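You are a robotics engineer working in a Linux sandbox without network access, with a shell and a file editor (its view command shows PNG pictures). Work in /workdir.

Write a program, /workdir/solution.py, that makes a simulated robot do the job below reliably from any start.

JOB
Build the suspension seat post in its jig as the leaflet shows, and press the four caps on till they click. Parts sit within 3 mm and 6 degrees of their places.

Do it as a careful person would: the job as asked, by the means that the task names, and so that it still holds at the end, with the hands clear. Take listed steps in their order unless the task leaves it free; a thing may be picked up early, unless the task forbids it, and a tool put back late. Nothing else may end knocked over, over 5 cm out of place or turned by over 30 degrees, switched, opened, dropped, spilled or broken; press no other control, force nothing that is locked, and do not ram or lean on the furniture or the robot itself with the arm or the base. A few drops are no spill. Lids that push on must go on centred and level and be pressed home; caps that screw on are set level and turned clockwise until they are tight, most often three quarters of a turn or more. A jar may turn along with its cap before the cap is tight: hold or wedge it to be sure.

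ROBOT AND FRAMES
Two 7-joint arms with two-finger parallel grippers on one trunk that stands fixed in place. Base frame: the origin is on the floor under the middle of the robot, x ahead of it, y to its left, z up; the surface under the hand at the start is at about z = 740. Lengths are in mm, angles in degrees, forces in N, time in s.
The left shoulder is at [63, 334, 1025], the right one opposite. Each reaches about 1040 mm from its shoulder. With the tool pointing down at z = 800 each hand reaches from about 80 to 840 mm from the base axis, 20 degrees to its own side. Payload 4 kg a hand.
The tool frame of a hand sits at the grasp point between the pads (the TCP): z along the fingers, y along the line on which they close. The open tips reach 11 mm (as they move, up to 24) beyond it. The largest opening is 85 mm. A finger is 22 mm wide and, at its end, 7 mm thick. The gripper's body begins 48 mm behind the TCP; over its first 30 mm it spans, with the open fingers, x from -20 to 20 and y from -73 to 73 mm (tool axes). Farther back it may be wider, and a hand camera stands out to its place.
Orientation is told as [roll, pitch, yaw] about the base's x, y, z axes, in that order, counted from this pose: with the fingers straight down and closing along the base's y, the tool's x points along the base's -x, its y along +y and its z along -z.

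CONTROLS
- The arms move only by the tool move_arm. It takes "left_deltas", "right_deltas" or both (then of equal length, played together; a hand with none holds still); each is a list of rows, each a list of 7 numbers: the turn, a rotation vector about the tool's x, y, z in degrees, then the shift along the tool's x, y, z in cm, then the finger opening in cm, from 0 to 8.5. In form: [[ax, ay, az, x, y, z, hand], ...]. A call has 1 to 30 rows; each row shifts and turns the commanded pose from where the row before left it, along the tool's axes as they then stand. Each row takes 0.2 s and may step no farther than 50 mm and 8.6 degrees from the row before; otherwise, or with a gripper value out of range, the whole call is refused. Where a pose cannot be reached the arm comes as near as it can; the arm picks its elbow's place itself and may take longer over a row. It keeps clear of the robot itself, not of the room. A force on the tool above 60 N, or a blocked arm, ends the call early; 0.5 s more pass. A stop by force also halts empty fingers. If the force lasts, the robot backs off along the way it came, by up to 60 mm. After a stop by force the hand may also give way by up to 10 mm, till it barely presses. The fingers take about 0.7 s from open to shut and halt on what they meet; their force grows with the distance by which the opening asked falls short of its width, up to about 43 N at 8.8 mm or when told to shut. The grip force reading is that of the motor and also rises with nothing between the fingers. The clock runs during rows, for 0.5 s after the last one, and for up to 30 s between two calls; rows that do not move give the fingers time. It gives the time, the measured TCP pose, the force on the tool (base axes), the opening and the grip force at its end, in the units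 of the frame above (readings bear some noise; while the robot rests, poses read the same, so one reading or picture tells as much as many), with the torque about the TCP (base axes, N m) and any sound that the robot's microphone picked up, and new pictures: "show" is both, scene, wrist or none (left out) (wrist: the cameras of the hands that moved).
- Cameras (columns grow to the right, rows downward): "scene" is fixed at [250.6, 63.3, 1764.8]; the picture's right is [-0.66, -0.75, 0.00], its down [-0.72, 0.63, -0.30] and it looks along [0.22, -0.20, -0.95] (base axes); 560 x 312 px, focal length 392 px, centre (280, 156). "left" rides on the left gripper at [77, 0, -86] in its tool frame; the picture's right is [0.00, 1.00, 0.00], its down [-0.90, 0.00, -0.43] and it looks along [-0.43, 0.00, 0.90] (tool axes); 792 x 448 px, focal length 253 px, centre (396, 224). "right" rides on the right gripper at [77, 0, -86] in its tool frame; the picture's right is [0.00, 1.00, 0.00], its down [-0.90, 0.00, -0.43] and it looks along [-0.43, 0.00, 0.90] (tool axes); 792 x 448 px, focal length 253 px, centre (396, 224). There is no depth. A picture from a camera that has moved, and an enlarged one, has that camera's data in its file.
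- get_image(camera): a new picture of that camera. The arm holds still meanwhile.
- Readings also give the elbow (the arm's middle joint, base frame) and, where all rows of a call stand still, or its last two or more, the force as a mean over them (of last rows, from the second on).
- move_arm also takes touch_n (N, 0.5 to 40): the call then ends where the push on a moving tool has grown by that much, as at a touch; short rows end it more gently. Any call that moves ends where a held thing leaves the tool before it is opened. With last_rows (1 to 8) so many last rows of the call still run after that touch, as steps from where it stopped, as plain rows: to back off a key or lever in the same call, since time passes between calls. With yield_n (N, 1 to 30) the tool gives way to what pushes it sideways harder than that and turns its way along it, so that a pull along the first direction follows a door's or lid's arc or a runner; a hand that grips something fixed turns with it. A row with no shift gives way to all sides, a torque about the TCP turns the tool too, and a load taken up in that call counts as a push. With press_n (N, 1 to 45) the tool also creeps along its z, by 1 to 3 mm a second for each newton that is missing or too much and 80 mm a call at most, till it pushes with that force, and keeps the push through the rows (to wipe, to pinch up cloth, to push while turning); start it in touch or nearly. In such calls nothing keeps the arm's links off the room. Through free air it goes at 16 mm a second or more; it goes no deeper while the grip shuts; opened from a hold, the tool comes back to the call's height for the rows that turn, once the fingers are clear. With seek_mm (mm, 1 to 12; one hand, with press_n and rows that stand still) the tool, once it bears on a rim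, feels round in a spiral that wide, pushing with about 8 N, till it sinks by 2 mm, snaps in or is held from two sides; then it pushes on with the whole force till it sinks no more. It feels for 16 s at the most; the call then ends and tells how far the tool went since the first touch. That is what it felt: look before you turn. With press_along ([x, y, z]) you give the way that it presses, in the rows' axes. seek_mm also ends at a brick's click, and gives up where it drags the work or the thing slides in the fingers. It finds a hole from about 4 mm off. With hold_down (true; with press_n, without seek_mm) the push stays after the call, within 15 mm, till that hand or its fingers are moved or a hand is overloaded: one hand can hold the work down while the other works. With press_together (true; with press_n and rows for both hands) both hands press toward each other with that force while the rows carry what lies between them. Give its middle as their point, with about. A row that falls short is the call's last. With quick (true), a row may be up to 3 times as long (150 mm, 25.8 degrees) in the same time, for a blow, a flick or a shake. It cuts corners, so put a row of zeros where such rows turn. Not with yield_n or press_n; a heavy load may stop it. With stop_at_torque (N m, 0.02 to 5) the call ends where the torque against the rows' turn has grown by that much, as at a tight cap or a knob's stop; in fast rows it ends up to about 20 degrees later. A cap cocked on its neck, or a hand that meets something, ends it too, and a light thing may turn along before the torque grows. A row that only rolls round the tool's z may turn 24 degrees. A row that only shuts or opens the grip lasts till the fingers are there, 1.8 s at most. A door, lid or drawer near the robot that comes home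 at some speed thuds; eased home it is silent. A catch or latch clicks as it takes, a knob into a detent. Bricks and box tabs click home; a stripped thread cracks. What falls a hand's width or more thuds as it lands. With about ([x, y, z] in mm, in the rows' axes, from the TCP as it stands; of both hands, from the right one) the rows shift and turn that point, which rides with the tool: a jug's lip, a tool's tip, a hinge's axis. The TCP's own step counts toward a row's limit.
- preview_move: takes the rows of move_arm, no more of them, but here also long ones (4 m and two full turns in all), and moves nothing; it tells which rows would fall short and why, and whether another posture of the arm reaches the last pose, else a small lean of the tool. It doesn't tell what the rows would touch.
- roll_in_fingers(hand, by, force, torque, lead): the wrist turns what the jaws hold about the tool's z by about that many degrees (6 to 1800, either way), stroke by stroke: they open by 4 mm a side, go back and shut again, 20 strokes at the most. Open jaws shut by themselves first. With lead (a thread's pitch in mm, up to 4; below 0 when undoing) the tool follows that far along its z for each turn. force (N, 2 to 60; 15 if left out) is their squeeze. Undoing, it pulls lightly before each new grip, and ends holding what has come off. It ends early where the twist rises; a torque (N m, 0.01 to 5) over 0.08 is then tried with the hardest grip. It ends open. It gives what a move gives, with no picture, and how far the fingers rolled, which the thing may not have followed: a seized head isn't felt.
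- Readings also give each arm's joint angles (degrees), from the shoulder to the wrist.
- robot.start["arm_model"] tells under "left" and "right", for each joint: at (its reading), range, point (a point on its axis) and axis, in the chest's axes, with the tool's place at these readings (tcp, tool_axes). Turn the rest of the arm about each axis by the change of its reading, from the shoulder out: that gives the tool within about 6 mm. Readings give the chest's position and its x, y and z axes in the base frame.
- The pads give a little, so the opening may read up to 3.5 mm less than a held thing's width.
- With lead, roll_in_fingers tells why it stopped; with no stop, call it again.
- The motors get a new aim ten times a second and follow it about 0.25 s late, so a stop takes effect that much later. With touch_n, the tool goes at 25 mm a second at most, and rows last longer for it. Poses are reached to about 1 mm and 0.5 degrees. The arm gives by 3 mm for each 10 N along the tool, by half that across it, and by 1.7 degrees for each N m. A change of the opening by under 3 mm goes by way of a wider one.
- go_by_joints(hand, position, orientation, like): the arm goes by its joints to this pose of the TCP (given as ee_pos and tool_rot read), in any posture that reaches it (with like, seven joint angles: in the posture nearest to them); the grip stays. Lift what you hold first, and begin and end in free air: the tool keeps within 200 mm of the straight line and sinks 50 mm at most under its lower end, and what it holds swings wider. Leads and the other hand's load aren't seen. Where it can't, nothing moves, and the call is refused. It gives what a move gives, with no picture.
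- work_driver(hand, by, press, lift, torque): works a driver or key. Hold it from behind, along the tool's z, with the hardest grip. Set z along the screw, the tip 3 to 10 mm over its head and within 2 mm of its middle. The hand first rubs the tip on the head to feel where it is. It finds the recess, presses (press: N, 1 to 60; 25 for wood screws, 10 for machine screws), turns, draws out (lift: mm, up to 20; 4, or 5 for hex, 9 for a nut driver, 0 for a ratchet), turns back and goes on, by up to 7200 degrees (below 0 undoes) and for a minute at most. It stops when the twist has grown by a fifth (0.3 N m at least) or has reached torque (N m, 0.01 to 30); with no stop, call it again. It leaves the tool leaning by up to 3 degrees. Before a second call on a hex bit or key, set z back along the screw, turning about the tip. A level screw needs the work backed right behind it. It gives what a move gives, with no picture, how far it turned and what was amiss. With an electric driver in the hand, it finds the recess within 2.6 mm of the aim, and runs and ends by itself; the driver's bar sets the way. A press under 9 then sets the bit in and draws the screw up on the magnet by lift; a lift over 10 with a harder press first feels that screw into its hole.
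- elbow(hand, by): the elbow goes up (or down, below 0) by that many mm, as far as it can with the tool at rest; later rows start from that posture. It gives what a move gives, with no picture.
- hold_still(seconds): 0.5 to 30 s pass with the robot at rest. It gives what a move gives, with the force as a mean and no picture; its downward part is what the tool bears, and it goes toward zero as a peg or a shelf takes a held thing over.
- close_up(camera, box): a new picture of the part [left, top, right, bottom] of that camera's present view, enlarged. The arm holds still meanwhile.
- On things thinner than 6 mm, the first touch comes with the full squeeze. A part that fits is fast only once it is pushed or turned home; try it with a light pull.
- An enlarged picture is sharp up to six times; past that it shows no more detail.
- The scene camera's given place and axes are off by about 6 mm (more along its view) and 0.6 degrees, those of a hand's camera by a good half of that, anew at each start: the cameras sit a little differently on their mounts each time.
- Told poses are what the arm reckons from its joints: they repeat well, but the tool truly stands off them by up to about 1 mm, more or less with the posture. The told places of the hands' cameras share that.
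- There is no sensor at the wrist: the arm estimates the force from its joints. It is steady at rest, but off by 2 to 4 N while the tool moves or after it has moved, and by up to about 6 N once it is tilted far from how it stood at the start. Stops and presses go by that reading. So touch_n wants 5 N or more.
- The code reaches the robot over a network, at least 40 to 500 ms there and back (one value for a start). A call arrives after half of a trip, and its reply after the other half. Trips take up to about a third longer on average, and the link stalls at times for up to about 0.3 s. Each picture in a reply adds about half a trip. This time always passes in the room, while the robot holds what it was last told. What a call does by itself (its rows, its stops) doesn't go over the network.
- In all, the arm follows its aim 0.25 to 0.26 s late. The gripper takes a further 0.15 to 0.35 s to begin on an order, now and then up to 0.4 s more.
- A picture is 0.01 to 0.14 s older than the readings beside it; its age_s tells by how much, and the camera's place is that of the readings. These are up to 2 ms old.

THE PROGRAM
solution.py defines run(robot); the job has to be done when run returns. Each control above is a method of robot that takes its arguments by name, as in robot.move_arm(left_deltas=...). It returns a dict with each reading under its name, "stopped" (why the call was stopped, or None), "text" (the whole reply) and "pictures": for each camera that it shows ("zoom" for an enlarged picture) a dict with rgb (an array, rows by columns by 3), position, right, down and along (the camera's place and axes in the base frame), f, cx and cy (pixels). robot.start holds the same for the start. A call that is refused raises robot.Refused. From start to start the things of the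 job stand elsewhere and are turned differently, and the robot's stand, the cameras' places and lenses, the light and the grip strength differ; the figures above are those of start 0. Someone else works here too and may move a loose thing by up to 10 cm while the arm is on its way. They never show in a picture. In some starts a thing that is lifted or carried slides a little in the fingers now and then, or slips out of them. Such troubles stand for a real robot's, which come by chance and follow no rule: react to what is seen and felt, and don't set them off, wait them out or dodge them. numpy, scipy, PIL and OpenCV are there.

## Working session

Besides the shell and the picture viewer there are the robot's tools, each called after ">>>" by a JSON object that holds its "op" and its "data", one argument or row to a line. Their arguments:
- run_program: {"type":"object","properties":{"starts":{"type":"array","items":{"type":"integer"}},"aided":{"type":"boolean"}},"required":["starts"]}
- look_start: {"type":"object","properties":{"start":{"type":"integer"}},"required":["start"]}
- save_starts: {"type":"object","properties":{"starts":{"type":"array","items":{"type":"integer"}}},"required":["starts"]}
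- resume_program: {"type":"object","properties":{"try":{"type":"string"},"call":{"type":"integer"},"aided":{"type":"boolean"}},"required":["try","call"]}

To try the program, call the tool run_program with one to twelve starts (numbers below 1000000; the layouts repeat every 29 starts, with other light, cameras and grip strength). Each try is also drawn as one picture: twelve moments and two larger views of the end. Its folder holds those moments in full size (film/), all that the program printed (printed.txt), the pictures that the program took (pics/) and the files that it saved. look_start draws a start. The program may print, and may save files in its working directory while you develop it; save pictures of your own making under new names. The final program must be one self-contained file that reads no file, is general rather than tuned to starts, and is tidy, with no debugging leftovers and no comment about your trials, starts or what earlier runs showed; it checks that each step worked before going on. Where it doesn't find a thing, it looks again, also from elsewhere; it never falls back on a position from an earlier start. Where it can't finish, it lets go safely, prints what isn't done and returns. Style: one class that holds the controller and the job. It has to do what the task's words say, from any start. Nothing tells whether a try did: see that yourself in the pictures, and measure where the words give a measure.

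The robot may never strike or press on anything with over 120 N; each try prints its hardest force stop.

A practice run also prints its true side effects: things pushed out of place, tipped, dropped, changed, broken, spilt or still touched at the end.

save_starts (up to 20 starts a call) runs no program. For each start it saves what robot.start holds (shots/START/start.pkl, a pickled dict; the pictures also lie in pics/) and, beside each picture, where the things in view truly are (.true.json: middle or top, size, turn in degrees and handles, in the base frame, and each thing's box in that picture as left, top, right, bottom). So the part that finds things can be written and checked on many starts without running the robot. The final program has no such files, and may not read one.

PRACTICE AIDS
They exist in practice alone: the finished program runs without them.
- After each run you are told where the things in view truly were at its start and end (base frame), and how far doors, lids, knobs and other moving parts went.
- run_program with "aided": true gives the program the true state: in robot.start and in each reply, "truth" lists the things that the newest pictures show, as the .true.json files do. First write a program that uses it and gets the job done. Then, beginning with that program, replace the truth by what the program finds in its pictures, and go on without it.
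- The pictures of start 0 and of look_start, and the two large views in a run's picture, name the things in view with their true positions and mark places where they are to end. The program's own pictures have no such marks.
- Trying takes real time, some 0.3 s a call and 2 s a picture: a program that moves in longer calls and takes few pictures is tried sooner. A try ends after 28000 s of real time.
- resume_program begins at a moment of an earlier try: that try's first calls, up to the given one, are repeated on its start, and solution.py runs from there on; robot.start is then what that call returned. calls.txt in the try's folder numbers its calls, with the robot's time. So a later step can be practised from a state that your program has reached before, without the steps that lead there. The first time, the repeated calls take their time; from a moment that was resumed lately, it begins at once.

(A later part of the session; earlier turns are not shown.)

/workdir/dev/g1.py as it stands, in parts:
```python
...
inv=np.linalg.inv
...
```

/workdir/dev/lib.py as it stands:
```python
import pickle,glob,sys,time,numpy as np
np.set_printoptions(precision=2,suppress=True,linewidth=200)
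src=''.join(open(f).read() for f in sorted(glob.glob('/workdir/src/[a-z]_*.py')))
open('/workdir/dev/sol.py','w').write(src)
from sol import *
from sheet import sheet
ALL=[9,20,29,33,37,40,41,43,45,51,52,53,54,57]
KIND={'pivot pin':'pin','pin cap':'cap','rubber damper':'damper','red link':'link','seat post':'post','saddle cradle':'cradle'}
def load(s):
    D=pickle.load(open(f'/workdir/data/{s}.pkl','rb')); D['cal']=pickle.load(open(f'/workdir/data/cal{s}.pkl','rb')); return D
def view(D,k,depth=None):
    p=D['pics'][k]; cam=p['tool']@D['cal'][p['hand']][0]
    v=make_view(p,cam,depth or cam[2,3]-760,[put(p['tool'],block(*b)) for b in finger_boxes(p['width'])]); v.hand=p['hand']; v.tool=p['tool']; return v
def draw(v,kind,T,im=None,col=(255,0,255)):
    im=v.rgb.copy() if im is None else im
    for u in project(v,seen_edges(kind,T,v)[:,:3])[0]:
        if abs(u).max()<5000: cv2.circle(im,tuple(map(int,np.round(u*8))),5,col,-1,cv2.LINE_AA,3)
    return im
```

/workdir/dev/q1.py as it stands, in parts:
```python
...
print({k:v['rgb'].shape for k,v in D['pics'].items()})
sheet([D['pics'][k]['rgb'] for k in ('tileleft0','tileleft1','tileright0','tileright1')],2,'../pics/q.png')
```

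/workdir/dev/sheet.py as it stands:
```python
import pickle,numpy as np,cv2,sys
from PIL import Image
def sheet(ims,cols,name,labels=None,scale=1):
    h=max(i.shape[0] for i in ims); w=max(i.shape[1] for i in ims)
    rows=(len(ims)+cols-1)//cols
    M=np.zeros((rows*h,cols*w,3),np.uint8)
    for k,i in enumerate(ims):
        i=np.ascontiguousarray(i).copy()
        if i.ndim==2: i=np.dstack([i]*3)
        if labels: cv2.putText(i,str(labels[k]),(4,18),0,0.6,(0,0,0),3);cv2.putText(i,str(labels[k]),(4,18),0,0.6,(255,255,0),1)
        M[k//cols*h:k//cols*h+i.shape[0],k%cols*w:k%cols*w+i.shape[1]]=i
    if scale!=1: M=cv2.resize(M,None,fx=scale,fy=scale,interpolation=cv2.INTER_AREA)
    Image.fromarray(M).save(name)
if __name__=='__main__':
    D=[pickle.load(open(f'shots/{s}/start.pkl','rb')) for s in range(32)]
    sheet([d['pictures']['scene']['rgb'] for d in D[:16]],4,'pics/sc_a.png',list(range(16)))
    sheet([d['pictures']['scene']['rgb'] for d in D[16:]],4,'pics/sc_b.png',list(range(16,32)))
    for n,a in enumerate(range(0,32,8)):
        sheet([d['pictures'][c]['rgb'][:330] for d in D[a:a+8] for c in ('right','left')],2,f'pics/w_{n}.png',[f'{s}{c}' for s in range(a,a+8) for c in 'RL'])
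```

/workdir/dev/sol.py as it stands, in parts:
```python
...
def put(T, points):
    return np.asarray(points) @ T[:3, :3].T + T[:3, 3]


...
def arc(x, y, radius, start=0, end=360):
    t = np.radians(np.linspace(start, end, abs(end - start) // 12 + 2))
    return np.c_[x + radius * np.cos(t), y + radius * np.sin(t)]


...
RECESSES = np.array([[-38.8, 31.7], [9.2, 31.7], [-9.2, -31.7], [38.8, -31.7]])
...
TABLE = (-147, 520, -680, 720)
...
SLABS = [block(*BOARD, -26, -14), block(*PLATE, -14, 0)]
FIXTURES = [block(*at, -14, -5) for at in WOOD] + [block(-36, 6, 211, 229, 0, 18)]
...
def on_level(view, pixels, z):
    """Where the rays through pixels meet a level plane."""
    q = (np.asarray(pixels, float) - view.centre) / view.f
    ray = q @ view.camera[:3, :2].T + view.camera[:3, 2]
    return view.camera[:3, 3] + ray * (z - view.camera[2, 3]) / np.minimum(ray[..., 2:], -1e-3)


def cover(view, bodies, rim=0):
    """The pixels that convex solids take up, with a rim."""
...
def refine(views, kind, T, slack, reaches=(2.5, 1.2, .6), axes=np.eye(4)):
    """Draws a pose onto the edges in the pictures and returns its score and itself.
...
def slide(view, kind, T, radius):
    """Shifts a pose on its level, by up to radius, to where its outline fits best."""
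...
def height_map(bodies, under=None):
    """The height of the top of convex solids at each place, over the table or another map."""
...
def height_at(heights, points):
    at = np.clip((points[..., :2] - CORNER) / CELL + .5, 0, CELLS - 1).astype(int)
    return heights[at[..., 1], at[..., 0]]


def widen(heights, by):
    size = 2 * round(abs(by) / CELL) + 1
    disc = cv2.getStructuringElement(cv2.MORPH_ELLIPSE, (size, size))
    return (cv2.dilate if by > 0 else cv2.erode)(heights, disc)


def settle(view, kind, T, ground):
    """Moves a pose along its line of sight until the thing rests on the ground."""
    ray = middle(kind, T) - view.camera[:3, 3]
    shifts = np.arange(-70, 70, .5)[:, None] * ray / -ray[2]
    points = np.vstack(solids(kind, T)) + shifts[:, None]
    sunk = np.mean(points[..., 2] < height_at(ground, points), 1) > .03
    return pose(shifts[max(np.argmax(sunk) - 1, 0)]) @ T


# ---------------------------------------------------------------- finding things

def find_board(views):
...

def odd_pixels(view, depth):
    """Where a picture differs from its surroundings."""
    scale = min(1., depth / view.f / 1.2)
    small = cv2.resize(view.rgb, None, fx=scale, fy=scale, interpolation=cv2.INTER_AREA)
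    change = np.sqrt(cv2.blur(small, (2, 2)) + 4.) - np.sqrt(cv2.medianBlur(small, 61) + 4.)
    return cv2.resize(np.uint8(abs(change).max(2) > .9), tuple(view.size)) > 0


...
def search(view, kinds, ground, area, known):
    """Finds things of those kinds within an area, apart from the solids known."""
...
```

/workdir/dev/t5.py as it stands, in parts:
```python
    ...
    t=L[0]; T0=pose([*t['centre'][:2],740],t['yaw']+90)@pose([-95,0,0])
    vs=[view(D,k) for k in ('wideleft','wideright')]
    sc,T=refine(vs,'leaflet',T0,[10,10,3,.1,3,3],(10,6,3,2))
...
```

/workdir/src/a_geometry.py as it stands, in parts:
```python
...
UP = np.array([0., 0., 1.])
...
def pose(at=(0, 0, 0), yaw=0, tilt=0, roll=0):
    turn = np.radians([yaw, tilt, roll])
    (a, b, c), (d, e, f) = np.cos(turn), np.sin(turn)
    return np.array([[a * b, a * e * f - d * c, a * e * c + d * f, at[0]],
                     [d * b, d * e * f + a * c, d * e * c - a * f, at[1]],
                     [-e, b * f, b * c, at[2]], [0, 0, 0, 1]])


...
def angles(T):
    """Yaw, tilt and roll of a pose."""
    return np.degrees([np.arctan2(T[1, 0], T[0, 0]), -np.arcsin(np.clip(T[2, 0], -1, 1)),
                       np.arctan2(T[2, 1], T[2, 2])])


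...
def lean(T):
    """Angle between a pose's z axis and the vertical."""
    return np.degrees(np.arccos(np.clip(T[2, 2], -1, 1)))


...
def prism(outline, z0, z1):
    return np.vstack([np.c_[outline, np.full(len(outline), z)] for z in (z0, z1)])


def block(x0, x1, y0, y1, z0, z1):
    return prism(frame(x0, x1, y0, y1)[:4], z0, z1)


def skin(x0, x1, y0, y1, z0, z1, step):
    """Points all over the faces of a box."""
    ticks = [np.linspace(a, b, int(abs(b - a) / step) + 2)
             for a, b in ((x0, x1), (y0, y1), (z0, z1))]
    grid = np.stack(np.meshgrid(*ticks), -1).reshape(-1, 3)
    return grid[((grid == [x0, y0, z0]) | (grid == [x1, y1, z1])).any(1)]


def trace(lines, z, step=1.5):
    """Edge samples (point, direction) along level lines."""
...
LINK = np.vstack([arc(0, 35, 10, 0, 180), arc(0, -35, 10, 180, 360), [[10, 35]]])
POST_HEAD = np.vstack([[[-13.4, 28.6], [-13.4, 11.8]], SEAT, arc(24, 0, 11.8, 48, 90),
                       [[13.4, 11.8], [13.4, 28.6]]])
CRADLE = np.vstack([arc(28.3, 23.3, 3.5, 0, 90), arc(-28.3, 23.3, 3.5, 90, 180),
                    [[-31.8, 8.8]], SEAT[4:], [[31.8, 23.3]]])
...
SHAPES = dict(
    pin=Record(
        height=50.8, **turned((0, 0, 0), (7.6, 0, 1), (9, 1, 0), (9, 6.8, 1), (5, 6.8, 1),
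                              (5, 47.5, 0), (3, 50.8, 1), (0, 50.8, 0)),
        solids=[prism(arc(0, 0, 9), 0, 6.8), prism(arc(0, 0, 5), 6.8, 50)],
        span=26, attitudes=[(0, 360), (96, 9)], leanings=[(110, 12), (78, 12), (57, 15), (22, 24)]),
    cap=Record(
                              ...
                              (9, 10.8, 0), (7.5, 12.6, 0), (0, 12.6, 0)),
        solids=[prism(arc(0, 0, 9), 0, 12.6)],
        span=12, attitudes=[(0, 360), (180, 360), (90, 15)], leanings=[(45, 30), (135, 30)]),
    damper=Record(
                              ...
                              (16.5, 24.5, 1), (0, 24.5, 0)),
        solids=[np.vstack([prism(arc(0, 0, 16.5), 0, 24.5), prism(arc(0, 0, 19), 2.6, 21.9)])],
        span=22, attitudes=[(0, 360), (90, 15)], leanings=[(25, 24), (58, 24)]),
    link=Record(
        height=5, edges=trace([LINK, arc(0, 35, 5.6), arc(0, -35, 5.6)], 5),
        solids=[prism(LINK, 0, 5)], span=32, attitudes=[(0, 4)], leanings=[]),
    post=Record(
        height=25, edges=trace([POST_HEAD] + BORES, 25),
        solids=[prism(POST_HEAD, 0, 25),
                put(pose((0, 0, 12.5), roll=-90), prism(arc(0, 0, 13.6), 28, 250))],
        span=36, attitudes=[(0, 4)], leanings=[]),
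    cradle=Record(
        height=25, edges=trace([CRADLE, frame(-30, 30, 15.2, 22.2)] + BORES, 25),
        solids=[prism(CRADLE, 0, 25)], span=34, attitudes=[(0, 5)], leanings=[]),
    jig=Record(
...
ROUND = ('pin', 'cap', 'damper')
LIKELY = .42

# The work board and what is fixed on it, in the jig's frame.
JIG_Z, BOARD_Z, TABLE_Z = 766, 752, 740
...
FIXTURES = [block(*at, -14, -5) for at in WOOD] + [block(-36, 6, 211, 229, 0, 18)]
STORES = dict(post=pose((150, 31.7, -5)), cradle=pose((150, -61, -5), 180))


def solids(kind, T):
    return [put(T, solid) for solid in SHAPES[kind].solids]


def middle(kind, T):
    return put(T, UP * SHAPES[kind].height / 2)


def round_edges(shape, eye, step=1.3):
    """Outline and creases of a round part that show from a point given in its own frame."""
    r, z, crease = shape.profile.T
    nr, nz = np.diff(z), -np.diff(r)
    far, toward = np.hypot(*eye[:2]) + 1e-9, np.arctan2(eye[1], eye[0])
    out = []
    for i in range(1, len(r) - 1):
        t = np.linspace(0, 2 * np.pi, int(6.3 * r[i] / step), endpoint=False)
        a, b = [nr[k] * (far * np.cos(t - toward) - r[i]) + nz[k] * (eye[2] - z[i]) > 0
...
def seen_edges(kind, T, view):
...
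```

```bash
cd /workdir/dev && cat >> lib.py <<'E'
def truth_list(D):
    out=[]
    for t in D['things']:
        if t['name'] in KIND:
            k=KIND[t['name']]; c=np.array(t['centre'],float)
            if k=='post': c=put(pose(c,t['yaw']+90),[0,-115.5,0])
            if k=='cradle': c=put(pose(c,t['yaw']+90),[0,-6.5,0])
            if not any(o[0]==k and norm(o[1]-c)<6 for o in out): out.append((k,c,t['tilt']))
    return out
def fit_leaflet(v,J):
    best=max((slide(v,'leaflet',J@pose((310,70,-25),y),110) for y in range(-24,25,3)),key=lambda r:r[0])
    return refine([v],'leaflet',best[1],(15,15,.3,.1,.1,4),(12,6,3,2))
E
cat > q3.py <<'E'
from lib import *
import sys
for s in map(int,sys.argv[1:]):
    D=load(s); J=D['cal']['right'][1]; TR=truth_list(D)
    fixed=[put(J,b) for b in SLABS+FIXTURES]; ground=widen(height_map(fixed),-2)
    sc,L=max((fit_leaflet(view(D,k),J) for k in ('wideleft','wideright')),key=lambda r:r[0])
    parts=[]; t=time.time(); ims=[]
    for k in ('tileleft0','tileleft1','tileright0','tileright1'):
        v=view(D,k)
        known=[put(J,b) for b in FIXTURES]+solids('leaflet',L)+[b for p in parts for b in solids(p.kind,p.pose)]
        known+=[put(J,prism(arc(*a,9.75),0,0)) for a in RECESSES]
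        new=search(v,['post','cradle','link','damper','pin','cap'],ground,put(J,block(*TABLE,-26,-26)),known)
        parts+=new; im=v.rgb.copy()
        for p in new: draw(v,p.kind,p.pose,im)
        draw(v,'leaflet',L,im,(0,255,0)); ims.append(im)
    sheet(ims,2,f'../pics/s{s}.png')
    out=[];used=set()
    for p in parts:
        m=middle(p.kind,p.pose); d=[norm(m-c) if k==p.kind else 99 for k,c,_ in TR]; i=int(np.argmin(d))
        if d[i]<15:
            used.add(i); dt=lean(p.pose)-TR[i][2]
            if p.kind=='damper': dt=min(abs(dt),abs(180-lean(p.pose)-TR[i][2]))
            out.append('%s %.2f e%.1f%s'%(p.kind[:2],p.score,d[i],' TILT %d/%d'%(lean(p.pose),TR[i][2]) if abs(dt)>8 else ''))
        else: out.append('FALSE %s %.2f %s'%(p.kind,p.score,m.round()))
    out+=['MISS %s %s %d'%TR[i] for i in range(len(TR)) if i not in used]
    print(s,'leaf %.2f'%sc,'%.0fs'%(time.time()-t),' | '.join(out),flush=True)
E
export OMP_NUM_THREADS=1; (python q3.py 9 20 29 33 37 40 41 > /tmp/a.txt 2>&1 &  python q3.py 43 45 51 52 53 54 57 > /tmp/b.txt 2>&1; wait); cat /tmp/a.txt /tmp/b.txt
```

```text
9 leaf 0.98 26s po 0.55 e13.3 TILT 9/0 | FALSE pin 0.45 [293.  23. 779.] | FALSE pin 0.53 [630. 156. 767.] | FALSE cap 0.49 [434.  -1. 775.] | FALSE cap 0.49 [434.  21. 775.] | FALSE cap 0.73 [446.  39. 765.] | FALSE cap 0.67 [434. 112. 775.] | FALSE cap 0.44 [339. 204. 793.] | FALSE cap 0.68 [434. 211. 775.] | FALSE cap 0.66 [434. 128. 775.] | FALSE cap 0.65 [446.  96. 761.] | FALSE post 0.44 [524. -81. 792.] | li 0.70 e2.9 TILT 10/0 | li 0.72 e3.4 | li 0.79 e3.5 | pi 0.54 e0.8 | FALSE pin 0.44 [434. -70. 773.] | pi 0.42 e1.2 | pi 0.65 e7.3 TILT 22/0 | FALSE cap 0.56 [332. -82. 775.] | FALSE cap 0.68 [ 463. -217.  761.] | FALSE cap 0.53 [ 496. -231.  761.] | FALSE cap 0.57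 [356. -96. 765.] | MISS pin [ 352. -304.  777.] 0 | MISS link [ 525. -225.  763.] 0 | MISS cradle [530.  -83.5 773. ] 0 | MISS damper [576. 309. 764.] 0 | MISS cap [287. 351. 758.] 0 | MISS cap [287.  20. 758.] 0 | MISS cap [638. 162. 746.] 0 | MISS cap [463. 344. 758.] 0
20 leaf 0.79 23s pi 0.65 e1.4 | FALSE pin 0.46 [680. 192. 759.] | FALSE pin 0.47 [680. 104. 760.] | FALSE cap 0.64 [848. -53. 749.] | FALSE cap 0.60 [829. -21. 750.] | FALSE cap 0.47 [677.  -5. 761.] | FALSE cap 0.44 [843.   6. 749.] | FALSE cap 0.43 [814.  17. 750.] | FALSE cap 0.47 [423.  26. 755.] | FALSE post 0.47 [ 674. -131.  793.] | li 0.82 e2.6 TILT 16/0 | li 0.86 e3.5 | li 0.88 e4.2 | FALSE pin 0.43 [ 584. -120.  773.] | FALSE pin 0.43 [798. -57. 748.] | pi 0.43 e14.0 TILT 28/0 | FALSE cap 0.57 [ 482. -133.  775.] | FALSE cap 0.71 [ 554. -146.  765.] | MISS pin [ 617. -169.  777.] 0 | MISS pin [617.  92. 777.] 0 | MISS link [ 675. -275.  763.] 0 | MISS post [680.  -40.5 773. ] 0 | MISS cradle [ 680.  -132.5  773. ] 0 | MISS damper [672. 347. 752.] 0 | MISS cap [530. 214. 758.] 0 | MISS cap [422. 338. 746.] 180 | MISS cap [787. 256. 746.] 0 | MISS cap [393. 274. 746.] 180
29 leaf 0.98 21s po 0.57 e12.2 TILT 8/0 | FALSE pin 0.52 [626. -55. 767.] | FALSE cap 0.46 [340.  52. 794.] | FALSE cap 0.55 [434.  61. 775.] | ca 0.88 e1.6 | FALSE cap 0.70 [ 434. -168.  775.] | li 0.80 e3.1 TILT 15/0 | li 0.80 e4.4 | li 0.79 e4.6 | li 0.82 e4.3 | FALSE pin 0.44 [ 436. -218.  776.] | pi 0.48 e2.3 | FALSE cap 0.68 [ 334. -231.  776.] | FALSE cap 0.72 [ 407. -243.  776.] | FALSE cap 0.63 [ 511. -255.  772.] | FALSE cap 0.60 [ 558. -255.  771.] | FALSE cap 0.54 [ 464. -363.  768.] | FALSE cap 0.67 [ 497. -364.  766.] | FALSE cap 0.63 [ 588. -364.  766.] | MISS pin [ 466. -269.  777.] 0 | MISS pin [ 436. -465.  777.]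 0 | MISS pin [ 621. -413.  765.] 0 | MISS cradle [ 530.  -233.5  773. ] 0 | MISS damper [505. 224. 758.] 28 | MISS cap [451. 283. 746.] 0 | MISS cap [622. 240. 746.] 180 | MISS cap [635. -53. 746.] 0
33 leaf 0.97 24s pi 0.52 e7.4 | FALSE pin 0.58 [529. 248. 767.] | FALSE pin 0.49 [529. 155. 764.] | FALSE cap 0.50 [526.  46. 761.] | li 0.76 e3.6 TILT 16/0 | li 0.72 e4.9 | li 0.72 e4.3 | li 0.75 e4.8 | FALSE pin 0.46 [436. -69. 774.] | pi 0.49 e1.9 | pi 0.48 e2.2 | FALSE cap 0.65 [434.  14. 775.] | FALSE cap 0.67 [435. -39. 775.] | FALSE cap 0.56 [334. -82. 776.] | FALSE cap 0.54 [ 544. -230.  762.] | FALSE cap 0.55 [ 498. -231.  761.] | FALSE cap 0.43 [ 453. -217.  761.] | FALSE cap 0.60 [ 590. -216.  762.] | MISS pin [ 495. -150.  777.] 0 | MISS post [530.    9.5 773. ] 0 | MISS cradle [530.  -83.5 773. ] 0 | MISS damper [501. 375. 758.] 26 | MISS cap [446. 377. 746.] 0 | MISS cap [435. 317. 758.] 0 | MISS cap [296. 280. 758.] 0 | MISS cap [302. 410. 749.] 90
37 leaf 0.98 23s po 0.54 e11.8 TILT 8/0 | FALSE pin 0.46 [254. -66. 779.] | FALSE cap 0.55 [ 385. -120.  775.] | ca 0.93 e1.0 | FALSE cap 0.47 [290. 101. 793.] | FALSE cap 0.67 [385. 110. 775.] | li 0.81 e3.5 TILT 12/0 | li 0.81 e4.5 | li 0.82 e3.9 | li 0.84 e4.6 | pi 0.71 e0.7 | FALSE pin 0.45 [ 385. -169.  774.] | pi 0.48 e0.8 | pi 0.59 e0.9 | pi 0.48 e0.5 | FALSE cap 0.68 [ 283. -182.  776.] | FALSE cap 0.71 [ 354. -196.  765.] | FALSE cap 0.68 [ 414. -317.  761.] | FALSE cap 0.67 [ 447. -317.  761.] | FALSE cap 0.60 [ 537. -335.  765.] | FALSE cap 0.51 [ 218. -336.  749.] | FALSE cap 0.72 [384. -77. 775.] | MISS cradle [ 480.  -183.5  773. ] 0 | MISS damper [307. 188. 764.] 0 | MISS cap [246. -66. 758.] 0 | MISS cap [534. 206. 758.] 0 | MISS cap [521. 300. 746.] 180
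40 leaf 0.45 23s po 0.58 e9.5 | pi 0.72 e2.0 | ca 0.94 e0.7 | FALSE cap 0.47 [388.  49. 762.] | FALSE cap 0.44 [432. 209. 776.] | FALSE cap 0.67 [532. 210. 775.] | li 0.74 e4.1 | li 0.81 e4.1 | li 0.76 e2.9 TILT 18/0 | li 0.75 e4.1 | pi 0.45 e1.3 | FALSE pin 0.44 [ 841. -216.  748.] | FALSE pin 0.43 [536. -70. 775.] | pi 0.51 e0.5 | FALSE cap 0.57 [434. -82. 776.] | FALSE cap 0.55 [ 597. -217.  762.] | FALSE cap 0.67 [ 643. -231.  763.] | FALSE cap 0.43 [ 552. -231.  762.] | MISS pin [ 405. -294.  777.] 0 | MISS cradle [630.  -83.5 773. ] 0 | MISS damper [502. 383. 752.] 0 | MISS cap [340. 319. 749.] 89 | MISS cap [607. 336. 758.] 0 | MISS cap [753. 290. 749.] 90
41 leaf 0.97 28s po 0.48 e13.0 TILT 8/0 | FALSE pin 0.47 [555. 162. 767.] | FALSE pin 0.51 [209.  11. 767.] | FALSE cap 0.55 [385. -70. 775.] | FALSE cap 0.66 [385. -51. 775.] | FALSE cap 0.49 [385. -40. 775.] | FALSE cap 0.66 [384.  51. 775.] | FALSE cap 0.46 [289. 151. 793.] | FALSE cap 0.68 [384. 160. 775.] | FALSE cap 0.48 [476. 209. 762.] | FALSE post 0.49 [ 476. -133.  788.] | li 0.85 e5.5 | li 0.83 e4.4 | li 0.79 e4.1 TILT 11/0 | FALSE pin 0.42 [ 386. -121.  775.] | pi 0.75 e1.6 | FALSE cap 0.63 [ 279. -147.  762.] | FALSE cap 0.65 [ 414. -269.  762.] | FALSE cap 0.63 [ 539. -283.  763.] | MISS pin [ 404. -361.  777.] 0 | MISS pin [ 537. -196.  777.] 0 | MISS link [ 475. -275.  763.] 0 | MISS pin [ 529. -373.  777.] 0 | MISS cradle [ 480.  -133.5  773. ] 0 | MISS damper [330. 321. 759.] 35 | MISS cap [544. 246. 758.] 0 | MISS cap [200.  16. 746.] 180 | MISS cap [563. 170. 746.] 0 | MISS cap [322. 385. 746.] 0
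43 leaf 0.97 23s FALSE post 0.45 [477.  58. 791.] | FALSE pin 0.47 [248. 129. 779.] | FALSE pin 0.43 [239. 305. 779.] | FALSE pin 0.49 [541. 322. 770.] | FALSE cap 0.65 [385.  33. 775.] | FALSE cap 0.66 [384. 163. 775.] | FALSE cap 0.46 [288. 251. 793.] | FALSE cap 0.55 [383. 260. 775.] | FALSE cap 0.50 [475. 309. 762.] | FALSE cap 0.50 [384.  44. 775.] | FALSE cap 0.59 [396.  88. 762.] | FALSE cap 0.50 [384.  78. 775.] | li 0.69 e3.1 TILT 8/0 | li 0.60 e4.2 | li 0.63 e4.4 | li 0.65 e3.8 | pi 0.51 e14.2 | FALSE pin 0.42 [385. -20. 777.] | FALSE cap 0.65 [384.  62. 775.] | FALSE cap 0.50 [279. -47. 762.] | FALSE cap 0.60 [458. -57. 771.] | FALSE cap 0.44 [ 213. -127.  749.] | FALSE cap 0.64 [ 413. -168.  762.] | FALSE cap 0.65 [ 446. -182.  762.] | FALSE cap 0.65 [ 492. -181.  763.] | MISS pin [ 594. -260.  747.] 96 | MISS pin [ 282. -240.  777.] 0 | MISS pin [538.  10. 777.] 0 | MISS post [480.   59.5 773. ] 0 | MISS cradle [480.  -33.5 773. ] 0 | MISS damper [483. 376. 764.] 0 | MISS cap [322. 472. 746.] 0 | MISS cap [241. 131. 758.] 0 | MISS cap [543. 319. 758.] 0 | MISS cap [232. 316. 758.] 0
45 leaf 0.99 25s po 0.66 e6.8 | pi 0.51 e1.1 | FALSE cap 0.70 [435. -24. 775.] | FALSE cap 0.47 [339. 202. 793.] | FALSE cap 0.67 [434. 211. 775.] | FALSE cap 0.49 [434.   6. 775.] | FALSE cap 0.66 [434. 123. 775.] | li 0.77 e5.8 TILT 12/0 | li 0.78 e6.0 | li 0.78 e5.2 | li 0.85 e5.4 | FALSE pin 0.45 [435. -67. 774.] | pi 0.63 e3.4 | pi 0.62 e9.3 | FALSE cap 0.52 [335. -95. 762.] | FALSE cap 0.59 [ 556. -103.  771.] | FALSE cap 0.54 [ 544. -228.  762.] | FALSE cap 0.63 [ 465. -212.  766.] | FALSE cap 0.55 [ 498. -212.  765.] | FALSE cap 0.60 [ 588. -211.  767.] | FALSE cap 0.62 [405. -94. 763.] | MISS pin [ 519. -317.  777.] 0 | MISS cradle [530.  -83.5 773. ] 0 | MISS damper [501.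 352. 764.] 0 | MISS cap [635. 295. 746.] 0 | MISS cap [294. 422. 746.] 0 | MISS cap [488. 424. 746.] 0 | MISS cap [379. 331. 758.] 0
51 leaf 0.77 21s po 0.60 e10.3 | FALSE pin 0.49 [398.  77. 779.] | FALSE cap 0.48 [440. 102. 793.] | FALSE cap 0.54 [535. 111. 775.] | ca 0.94 e2.1 | FALSE cap 0.66 [535.  16. 775.] | FALSE cap 0.67 [534. -79. 775.] | FALSE post 0.46 [ 629. -184.  775.] | li 0.77 e2.6 TILT 15/0 | li 0.74 e3.8 | li 0.78 e4.4 | FALSE pin 0.43 [ 535. -170.  774.] | pi 0.60 e0.6 | pi 0.45 e1.1 | pi 0.52 e1.2 | pi 0.42 e0.8 | FALSE cap 0.56 [ 433. -181.  776.] | FALSE cap 0.65 [ 596. -332.  761.] | FALSE cap 0.43 [ 562. -318.  761.] | FALSE cap 0.61 [ 687. -333.  762.] | FALSE cap 0.57 [ 457. -196.  767.] | MISS link [ 625. -325.  763.] 0 | MISS cradle [ 630.  -183.5  773. ] 0 | MISS damper [720. 225. 752.] 0 | MISS cap [390.  84. 758.] 0 | MISS cap [439. 341. 746.] 0 | MISS cap [337. -42. 746.] 180
52 leaf 0.99 21s FALSE cradle 0.44 [493. 145. 774.] | FALSE pin 0.52 [530. 192. 779.] | FALSE pin 0.49 [244. 117. 779.] | FALSE pin 0.42 [384. 147. 781.] | FALSE pin 0.46 [517.  88. 764.] | FALSE pin 0.48 [317. 221. 764.] | FALSE pin 0.53 [530. 141. 768.] | FALSE cap 0.70 [384. -68. 775.] | FALSE cap 0.66 [384. -46. 775.] | FALSE cap 0.60 [396. -11. 761.] | FALSE cap 0.45 [511.  31. 761.] | FALSE cap 0.61 [395.  82. 761.] | ca 0.87 e1.8 | FALSE cap 0.47 [287. 151. 793.] | FALSE cradle 0.42 [592. -85. 755.] | li 0.78 e3.8 TILT 9/0 | li 0.77 e4.4 | li 0.76 e3.9 | li 0.82 e4.4 | FALSE pin 0.43 [ 384. -119.  774.] | pi 0.48 e2.9 | pi 0.51 e3.2 | FALSE pin 0.46 [ 234. -318.  759.] | pi 0.58 e3.2 | FALSE cap 0.68 [ 282. -132.  776.] | FALSE cap 0.65 [ 458. -155.  771.] | FALSE cap 0.58 [ 506. -155.  771.] | FALSE cap 0.57 [ 414. -266.  761.] | FALSE cap 0.71 [ 447. -280.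  761.] | FALSE cap 0.49 [ 538. -265.  762.] | FALSE cap 0.58 [ 305. -146.  762.] | MISS pin [ 246. -301.  777.] 0 | MISS post [533.06 269.22 766.  ] 2 | MISS cradle [ 480.  -133.5  773. ] 0 | MISS damper [285. 335. 752.] 0 | MISS cap [239. 125. 758.] 0 | MISS cap [384. 332. 746.] 0 | MISS cap [325. 211. 758.] 0
53 leaf 0.98 25s po 0.53 e14.1 TILT 10/0 | FALSE pin 0.48 [254. -26. 779.] | FALSE cap 0.66 [ 387. -115.  775.] | FALSE cap 0.46 [290. 103. 793.] | FALSE cap 0.68 [385. 113. 775.] | ca 0.65 e4.6 | FALSE cap 0.45 [477. 164. 761.] | FALSE cap 0.59 [398. -59. 762.] | FALSE cap 0.66 [385.  42. 775.] | FALSE cap 0.69 [397.  33. 761.] | FALSE cradle 0.42 [ 603. -166.  755.] | li 0.78 e2.4 TILT 15/0 | li 0.74 e3.8 | li 0.73 e3.8 | li 0.78 e3.9 | FALSE pin 0.43 [ 468. -206.  770.] | FALSE pin 0.49 [ 385. -170.  774.] | pi 0.61 e0.5 | pi 0.51 e0.9 | pi 0.49 e0.6 | FALSE cap 0.65 [384. -79. 775.] | FALSE cap 0.70 [ 284. -197.  762.] | FALSE cap 0.73 [ 354. -197.  762.] | FALSE cap 0.68 [ 414. -324.  761.] | FALSE cap 0.57 [ 536. -307.  771.] | FALSE cap 0.57 [ 537. -336.  767.] | MISS pin [ 330. -378.  777.] 0 | MISS cradle [ 480.  -183.5  773. ] 0 | MISS damper [433. 277. 758.] 24 | MISS cap [354. 244. 758.] 0 | MISS cap [246. -24. 758.] 0 | MISS cap [481. 295. 746.] 180
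54 leaf 0.97 24s po 0.55 e14.8 TILT 9/0 | FALSE cradle 0.45 [666.  -3. 753.] | pi 0.53 e1.4 | FALSE cap 0.66 [435. -17. 775.] | FALSE cap 0.45 [332. 210. 775.] | ca 0.68 e1.0 | FALSE cap 0.55 [433. 211. 775.] | ca 0.71 e1.4 TILT 179/0 | FALSE cap 0.45 [525. 262. 761.] | li 0.71 e4.3 | li 0.65 e4.2 | li 0.72 e3.8 TILT 13/0 | li 0.66 e4.4 | pi 0.43 e3.5 TILT 87/96 | pi 0.50 e1.4 | FALSE cap 0.53 [434. -39. 775.] | FALSE cap 0.68 [435. -78. 775.] | FALSE cap 0.59 [252. -97. 750.] | FALSE cap 0.56 [334. -81. 776.] | FALSE cap 0.72 [404. -96. 762.] | FALSE cap 0.56 [ 509. -106.  771.] | FALSE cap 0.62 [ 555. -105.  771.] | FALSE cap 0.56 [ 263. -114.  749.] | FALSE cap 0.44 [ 251. -123.  750.] | MISS pin [ 576. -138.  777.] 0 | MISS cradle [530.  -83.5 773. ] 0 | MISS damper [471. 399. 752.] 0 | MISS cap [536. 370. 746.] 0 | MISS cap [321. 327. 758.] 0
57 leaf 0.98 28s po 0.66 e6.9 | da 0.81 e1.8 | FALSE pin 0.45 [304. 224. 767.] | FALSE cap 0.45 [383. 260. 775.] | FALSE cap 0.68 [484. 260. 775.] | FALSE cap 0.52 [661. 145. 750.] | FALSE cap 0.48 [667.  95. 749.] | FALSE post 0.44 [578. -36. 778.] | li 0.76 e3.7 | li 0.71 e4.9 | li 0.73 e2.6 TILT 17/0 | FALSE pin 0.43 [471. -34. 769.] | FALSE pin 0.43 [485. -19. 774.] | FALSE cap 0.53 [484.  10. 775.] | FALSE cap 0.53 [388. -44. 776.] | FALSE cap 0.48 [ 663. -190.  749.] | FALSE cap 0.66 [ 512. -165.  767.] | FALSE cap 0.54 [ 545. -165.  767.] | MISS pin [ 535. -106.  777.] 0 | MISS pin [ 663. -179.  765.] 0 | MISS pin [ 542. -275.  777.] 0 | MISS link [ 575. -175.  763.] 0 | MISS pin [ 375. -241.  777.] 0 | MISS cradle [580.  -33.5 773. ] 0 | MISS cap [403. 436. 746.] 0 | MISS cap [295. 230. 746.] 180 | MISS cap [500. 403. 758.] 0 | MISS cap [406. 393. 758.] 0
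```

View /workdir/pics/s54.png

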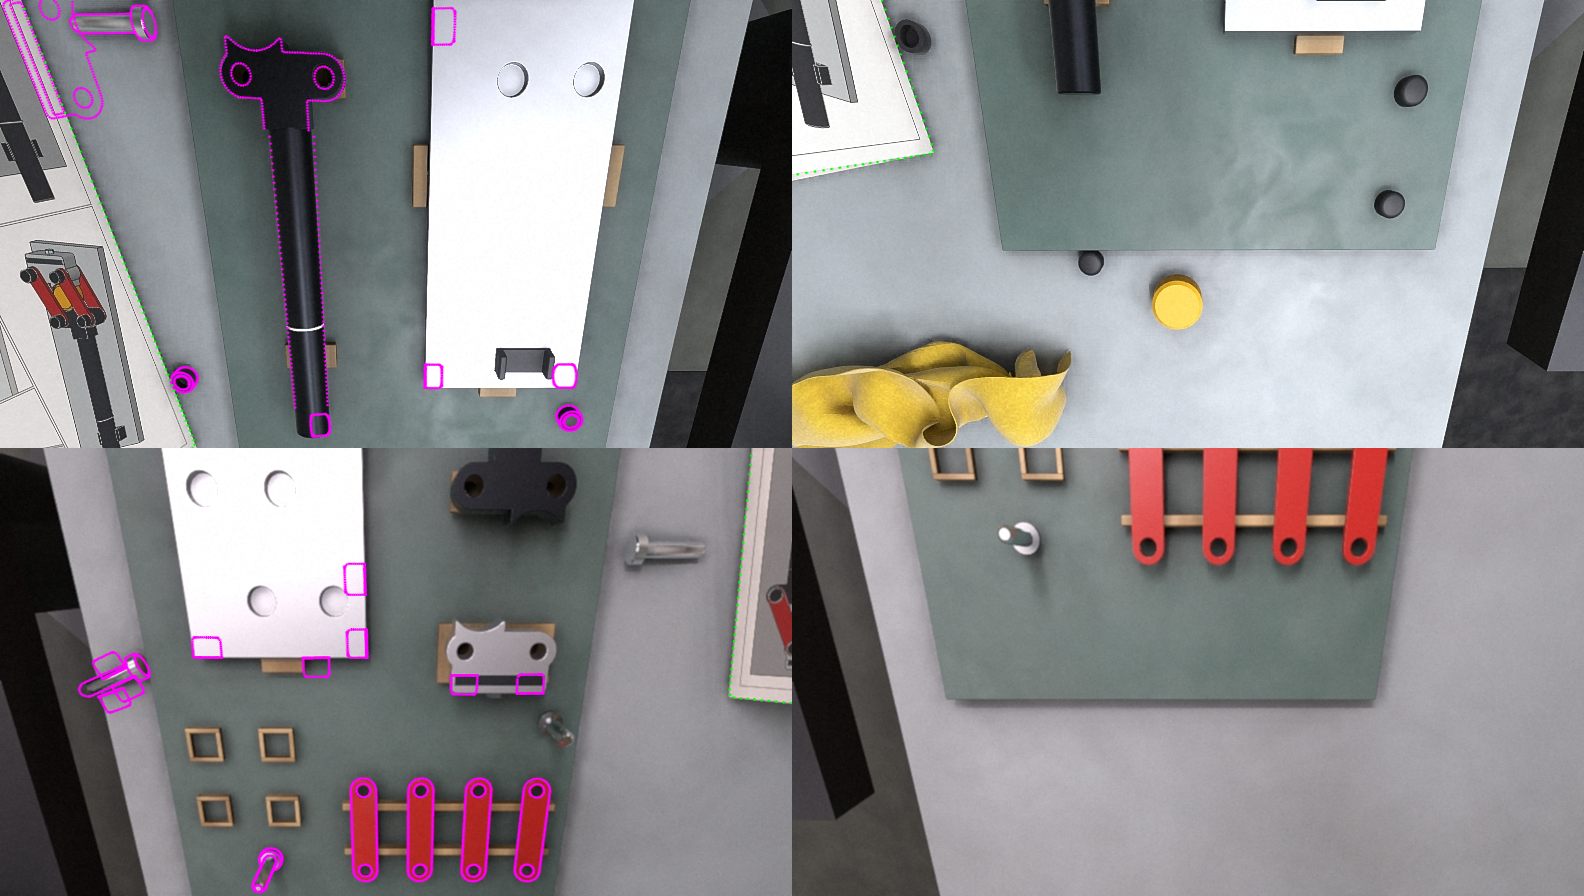

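```bash
cd /workdir && python - <<'E'
p='/workdir/src/c_search.py'; s=open(p).read()
s=s[:s.index("def settle(")]+'''def settle(view, kind, T, ground):
    """Moves a pose along its line of sight until the thing rests on the ground."""
    ray = middle(kind, T) - view.camera[:3, 3]
    shifts = np.arange(-70, 70, .7)[:, None] * ray / -ray[2]
    points = np.vstack(solids(kind, T))[::3] + shifts[:, None]
    gap = (points[..., 2] - height_at(ground, points)).min(1)
    last = max(np.argmax(gap < 0) - 1, 0)
    return pose(shifts[last] + min(gap[last], .7) * ray / -ray[2]) @ T


'''+s[s.index("# ---------------------------------------------------------------- finding"):s.index("def odd_pixels")]+'''def best_fit(views, kind, at, radius, ground):
    """Score and pose of the best fit of a thing near a point, in whatever attitude."""
    shape, view, trials = SHAPES[kind], views[0], []
    level = np.ptp(height_at(ground, at + skin(-radius, radius, -radius, radius, 0, 0, 4))) < 3
    for tilt, step in shape.attitudes + ([] if level else shape.leanings):
        at = middle(kind, settle(view, kind, resting(kind, at, 0, tilt), ground))
        poses = [slide(view, kind, resting(kind, at, yaw, tilt), radius)
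                 for yaw in range(0, 180 if kind == 'link' else 360, step)]
        poses.sort(key=lambda trial: -trial[0])
        trials += [(rough, T, (tilt, step) in shape.attitudes) for rough, T in poses[:2]]
    least = max(.3, .7 * max(trial[0] for trial in trials))
    rise = .4 if len(views) == 1 else 3
    fits = [(-np.inf, 0, None)]
    for rough, T, natural in trials:
        for free in ([0, 8] if natural else [8]) if rough > least else []:
            spin = .01 if kind in ROUND and abs(T[2, 2]) > .999 else 6
            slack, axes = (3, 3, rise, free + .1, free + .1, spin), pose(yaw=angles(T)[0])
            for reaches in (3, 1.5), (1.2, .6):
                T = settle(view, kind, T, ground) if len(views) == 1 or reaches[0] > 2 else T
                score, T = refine(views, kind, T, slack, reaches, axes)
            edges = sum(len(seen_edges(kind, T, view)) for view in views)
            fits.append(((score - .3 - .06 * (free > 0)) * edges, score, T))
    return max(fits, key=lambda fit: fit[0])[1:]


def stands_out(view, kind, T):
    """Whether a cap is darker than what is round it, and a damper the only yellow there."""
    body = cover(view, solids(kind, T))
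    around = cover(view, solids(kind, T), max(2, int(np.sqrt(body.sum()) / 5))) & ~body
    light = view.rgb.max(2)
    if kind == 'cap':
        return np.mean(light[around] > 1.12 * np.median(light[body])) > .55
    return kind != 'damper' or view.yellow[around].mean() < .4


def search(view, wanted, jig, ground, known):
    """Finds things on the table, so many of each kind, apart from the solids known."""
    scale = view.f / norm(on_level(view, view.centre, BOARD_Z) - view.camera[:3, 3])
    rim = round(2 * scale)
    pixels = np.dstack(np.meshgrid(*map(np.arange, view.size)))
    x, y, _ = np.moveaxis(put(inv(jig), on_level(view, pixels, TABLE_Z)), 2, 0)
    bare = (x > TABLE[0]) & (x < TABLE[1]) & (y > TABLE[2]) & (y < TABLE[3])
    bare &= ~cover(view, [put(jig, line) for line in RIMS], rim)
    edges = bare & (cv2.resize(np.max(view.clear, 0), tuple(view.size)) > .45)
    taken = cover(view, known, rim) | view.blind
    found = []
    for kind, count in wanted.items():
        span = SHAPES[kind].span
        mask = {'link': view.red, 'damper': view.yellow}.get(kind, edges & view.grey) & ~taken
        size = int(span * scale) | 1
        mass = cv2.GaussianBlur(np.float32(mask), (0, 0), size / 3)
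        for _ in range(20):
            _, top, _, seed = cv2.minMaxLoc(mass * ~taken)
            if top < .1 or count < 1:
                break
            cv2.circle(mass, seed, size, 0, -1)
            at = on_level(view, seed, height_at(ground, on_level(view, seed, BOARD_Z)) + 8)
            score, T = best_fit([view], kind, at, span + 5, ground)
            if score > SHAPES[kind].likely and stands_out(view, kind, T):
                if taken[cover(view, solids(kind, T))].mean() < (.5 if kind in ROUND else .9):
                    found.append(Record(kind=kind, pose=T, score=score))
                    taken |= cover(view, solids(kind, T), rim)
                    count -= score > .6
    return found
'''
open(p,'w').write(s)
p='/workdir/src/a_geometry.py'; s=open(p).read()
s=s.replace('''def block(''','''def column(outline, z0, z1, step=3):
    """A prism with points all over its side."""
    ring = trace([np.vstack([outline, outline[:1]])], 0, step)[:, :2]
    return np.vstack([np.c_[ring, np.full(len(ring), z)]
                      for z in np.linspace(z0, z1, int((z1 - z0) / step / 2) + 2)])


def block(''',1)
s=s.replace("solids=[prism(arc(0, 0, 9), 0, 6.8), prism(arc(0, 0, 5), 6.8, 50)]","solids=[column(arc(0, 0, 9), 0, 6.8, 1), column(arc(0, 0, 5), 6.8, 50, 1.5)]")
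s=s.replace("solids=[prism(arc(0, 0, 9), 0, 12.6)]","solids=[column(arc(0, 0, 9), 0, 12.6, 1)]")
s=s.replace("[prism(arc(0, 0, 16.5), 0, 24.5), prism(arc(0, 0, 19), 2.6, 21.9)]","[column(arc(0, 0, 16.5), 0, 24.5), column(arc(0, 0, 19), 2.6, 21.9, 2)]")
s=s.replace("[prism(LINK, 0, 5)]","[column(LINK, 0, 5, .8)]").replace("[prism(POST_HEAD, 0, 25),","[column(POST_HEAD, 0, 25, 2),").replace("prism(arc(0, 0, 13.6), 28, 250)","column(arc(0, 0, 13.6), 28, 250, 4)").replace("[prism(CRADLE, 0, 25)]","[column(CRADLE, 0, 25, 2)]")
s=s.replace("span=26,","span=26, likely=.36,").replace("span=12,","span=12, likely=.5,").replace("span=22,","span=22, likely=.5,").replace("span=32,","span=32, likely=.5,").replace("span=36,","span=36, likely=.52,").replace("span=34,","span=34, likely=.52,")
s=s.replace("LIKELY = .42\n","")
s=s.replace('''def round_edges(''','''def resting(kind, at, yaw, tilt):
    """A thing's pose with its middle at a point."""
    return pose(at, yaw, tilt) @ pose(-UP * SHAPES[kind].height / 2)


def round_edges(''')
s=s.replace("STORES = dict(post=pose((150, 31.7, -5)), cradle=pose((150, -61, -5), 180))\n",'''RIMS = [np.linspace(slab[i], slab[i // 4 * 4 + (i + 1) % 4], 30)
        for slab in SLABS + [block(*TABLE, -26, -26)] for i in range(8)]
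RIMS += [prism(arc(*at, 9.75), 0, 0) for at in RECESSES]
''')
open(p,'w').write(s)
p='/workdir/dev/q3.py'; s=open(p).read()
s=s.replace("        known+=[put(J,prism(arc(*a,9.75),0,0)) for a in RECESSES]\n","")
s=s.replace("new=search(v,['post','cradle','link','damper','pin','cap'],ground,put(J,block(*TABLE,-26,-26)),known)","new=search(v,{k:n-sum(p.kind==k and p.score>.6 for p in parts) for k,n in dict(post=1,cradle=1,link=4,damper=1,pin=4,cap=4).items()},J,ground,known)")
s=s.replace("out.append('%s %.2f e%.1f%s'%(p.kind[:2],p.score,d[i],' TILT %d/%d'%(lean(p.pose),TR[i][2]) if abs(dt)>8 else ''))","out.append('%s%d%s%s'%(p.kind[:2],p.score*100,' E%.0f'%d[i] if d[i]>3 else '',' T%d/%d'%(lean(p.pose),TR[i][2]) if abs(dt)>8 else ''))")
s=s.replace("' | '.join(out)","' '.join(out)").replace("'FALSE %s %.2f %s'%(p.kind,p.score,m.round())","'F:%s%d'%(p.kind,p.score*100)").replace("'MISS %s %s %d'%TR[i]","'MISS:%s/%d'%TR[i][::2]")
open(p,'w').write(s)
E
cd dev; cat > par.sh <<'E'
export OMP_NUM_THREADS=1 OPENCV_FOR_THREADS_NUM=1; python -c "import lib"; sed -i 's/^open(.\/workdir\/dev\/sol.py.,.w.).write(src)/if open("\/workdir\/dev\/sol.py").read()!=src: open("\/workdir\/dev\/sol.py","w").write(src)/' lib.py
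(python $1 9 20 29 33 37 40 41 > /tmp/a.txt 2>&1 &  python $1 43 45 51 52 53 54 57 > /tmp/b.txt 2>&1; wait); cat /tmp/a.txt /tmp/b.txt
E
sh par.sh q3.py
```

```text
9 leaf 0.98 48s po59 F:pin47 F:pin45 F:pin39 F:pin41 da71 F:pin46 F:pin40 F:cap54 cr87 li74 E5 T19/0 li75 E3 li74 li79 pi42 pi64 E7 T22/0 pi53 F:pin41 F:cap57 F:cap70 pi61 F:pin46 F:pin37 F:pin52 F:cap51 MISS:cap/0 MISS:cap/0 MISS:cap/0 MISS:cap/0
20 leaf 0.79 41s F:pin57 F:pin54 pi63 F:pin37 F:pin39 F:pin47 ca58 F:cap58 da70 F:pin49 F:pin51 F:pin41 cr92 li84 E4 T10/0 li85 E3 T8/0 li82 li84 F:pin36 F:pin36 pi50 F:pin42 F:pin45 F:cap78 pi54 F:pin36 F:pin36 F:cap52 MISS:pin/0 MISS:post/0 MISS:cap/0 MISS:cap/180 MISS:cap/180
29 leaf 0.98 28s po61 F:pin45 ca87 da74 F:pin48 F:pin42 ca70 T179/0 cr93 li81 E4 T8/0 li80 li76 li80 pi47 F:pin41 pi38 F:pin42 F:pin42 F:cap68 F:cap72 pi57 F:pin44 F:pin46 F:pin39 F:pin36 F:pin38 F:pin36 MISS:pin/0 MISS:cap/180 MISS:cap/0
33 leaf 0.97 41s po57 pi47 E5 F:pin41 ca62 F:cap72 da69 F:pin43 F:pin51 ca69 cr86 li77 E4 T11/0 li77 E3 li74 li78 pi47 pi48 F:pin43 F:pin36 F:cap53 F:pin36 F:pin38 F:cap67 MISS:pin/0 MISS:cap/0 MISS:cap/0
37 leaf 0.98 36s po63 F:pin46 ca64 T179/0 da77 F:pin41 ca72 cr93 li82 E3 T9/0 li78 li81 li82 pi59 pi47 pi47 pi70 F:pin44 F:pin41 F:cap70 F:pin42 F:pin36 F:pin45 F:pin36 MISS:cap/0 MISS:cap/0
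40 leaf 0.45 30s po61 F:pin48 F:pin39 pi71 ca51 E5 T101/90 da66 F:pin44 F:pin36 F:pin42 F:pin41 ca80 cr90 li76 li80 li78 E4 T13/0 li79 pi51 pi42 F:pin44 F:pin41 F:pin38 pi55 F:pin45 MISS:cap/0 MISS:cap/0
41 leaf 0.97 43s po59 F:pin50 F:pin46 da52 F:pin45 F:pin42 ca63 T179/0 cr92 li79 li81 li80 E3 T11/0 li82 T8/0 pi73 pi39 F:pin40 F:pin39 F:pin38 pi58 F:pin43 F:pin47 pi56 F:pin37 F:pin37 F:cap66 MISS:cap/0 MISS:cap/180 MISS:cap/0
43 leaf 0.97 34s po62 F:pin46 F:pin40 F:pin40 F:pin36 da70 F:pin38 F:pin41 ca68 T170/0 cr78 li66 li72 E4 T13/0 li63 li67 pi54 E14 F:pin40 F:cap66 F:cap56 F:cap64 pi43 pi47 F:pin48 F:pin36 MISS:pin/0 MISS:cap/0 MISS:cap/0 MISS:cap/0
45 leaf 0.99 37s po69 pi50 F:pin37 da68 F:pin43 F:pin44 F:pin37 F:pin39 F:pin36 F:pin40 cr91 E4 li77 E4 li78 E6 T10/0 li80 E4 li84 E4 pi62 E3 pi57 E12 F:pin43 F:pin36 F:pin42 F:pin38 MISS:pin/0 MISS:cap/0 MISS:cap/0 MISS:cap/0 MISS:cap/0
51 leaf 0.77 29s po66 F:pin48 F:pin36 F:pin44 ca94 da50 E13 F:pin41 ca70 T179/0 cr88 li78 E4 T13/0 li77 li74 li77 pi58 pi51 pi43 pi42 F:pin41 F:pin37 F:cap70 F:cap65 MISS:cap/0 MISS:cap/180
52 leaf 0.99 38s F:pin53 F:pin38 F:pin52 F:pin48 F:pin51 F:pin47 F:pin55 pi44 E6 T19/0 F:pin48 po73 da77 F:pin51 F:pin38 F:cap63 cr91 li78 E5 T12/0 li76 li78 li83 pi57 E3 pi62 pi47 F:pin41 F:cap71 F:cap56 F:pin43 F:pin39 F:pin39 F:cap70 MISS:cap/0 MISS:cap/0 MISS:cap/0 MISS:cap/0
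53 leaf 0.98 39s po64 F:pin36 F:pin48 F:pin43 F:pin36 F:pin36 F:pin36 da71 F:pin38 F:pin37 F:pin40 F:pin41 cr87 li79 E4 T14/0 li73 li78 li77 pi48 pi49 pi60 F:pin46 F:pin39 F:cap69 F:cap62 pi69 F:pin38 MISS:cap/0 MISS:cap/0 MISS:cap/180 MISS:cap/180
54 leaf 0.97 26s po64 pi53 F:pin47 ca66 da74 F:pin42 F:pin42 F:pin37 ca68 T179/0 cr78 li71 li65 li71 E3 li73 E5 T13/0 pi40 E13 pi37 pi49 F:pin42 F:pin38 F:cap71 F:cap70 F:pin47 F:pin39 F:pin41 F:pin40 F:pin39 MISS:cap/0 MISS:cap/0
57 leaf 0.98 31s po65 da81 F:pin45 F:pin42 F:pin41 F:pin43 F:pin48 F:pin40 F:pin51 cr85 li71 li75 li73 E4 T13/0 li76 pi40 F:pin42 F:cap57 F:cap65 pi61 F:pin42 F:pin48 MISS:pin/0 MISS:pin/0 MISS:cap/0 MISS:cap/180 MISS:cap/0 MISS:cap/0
```

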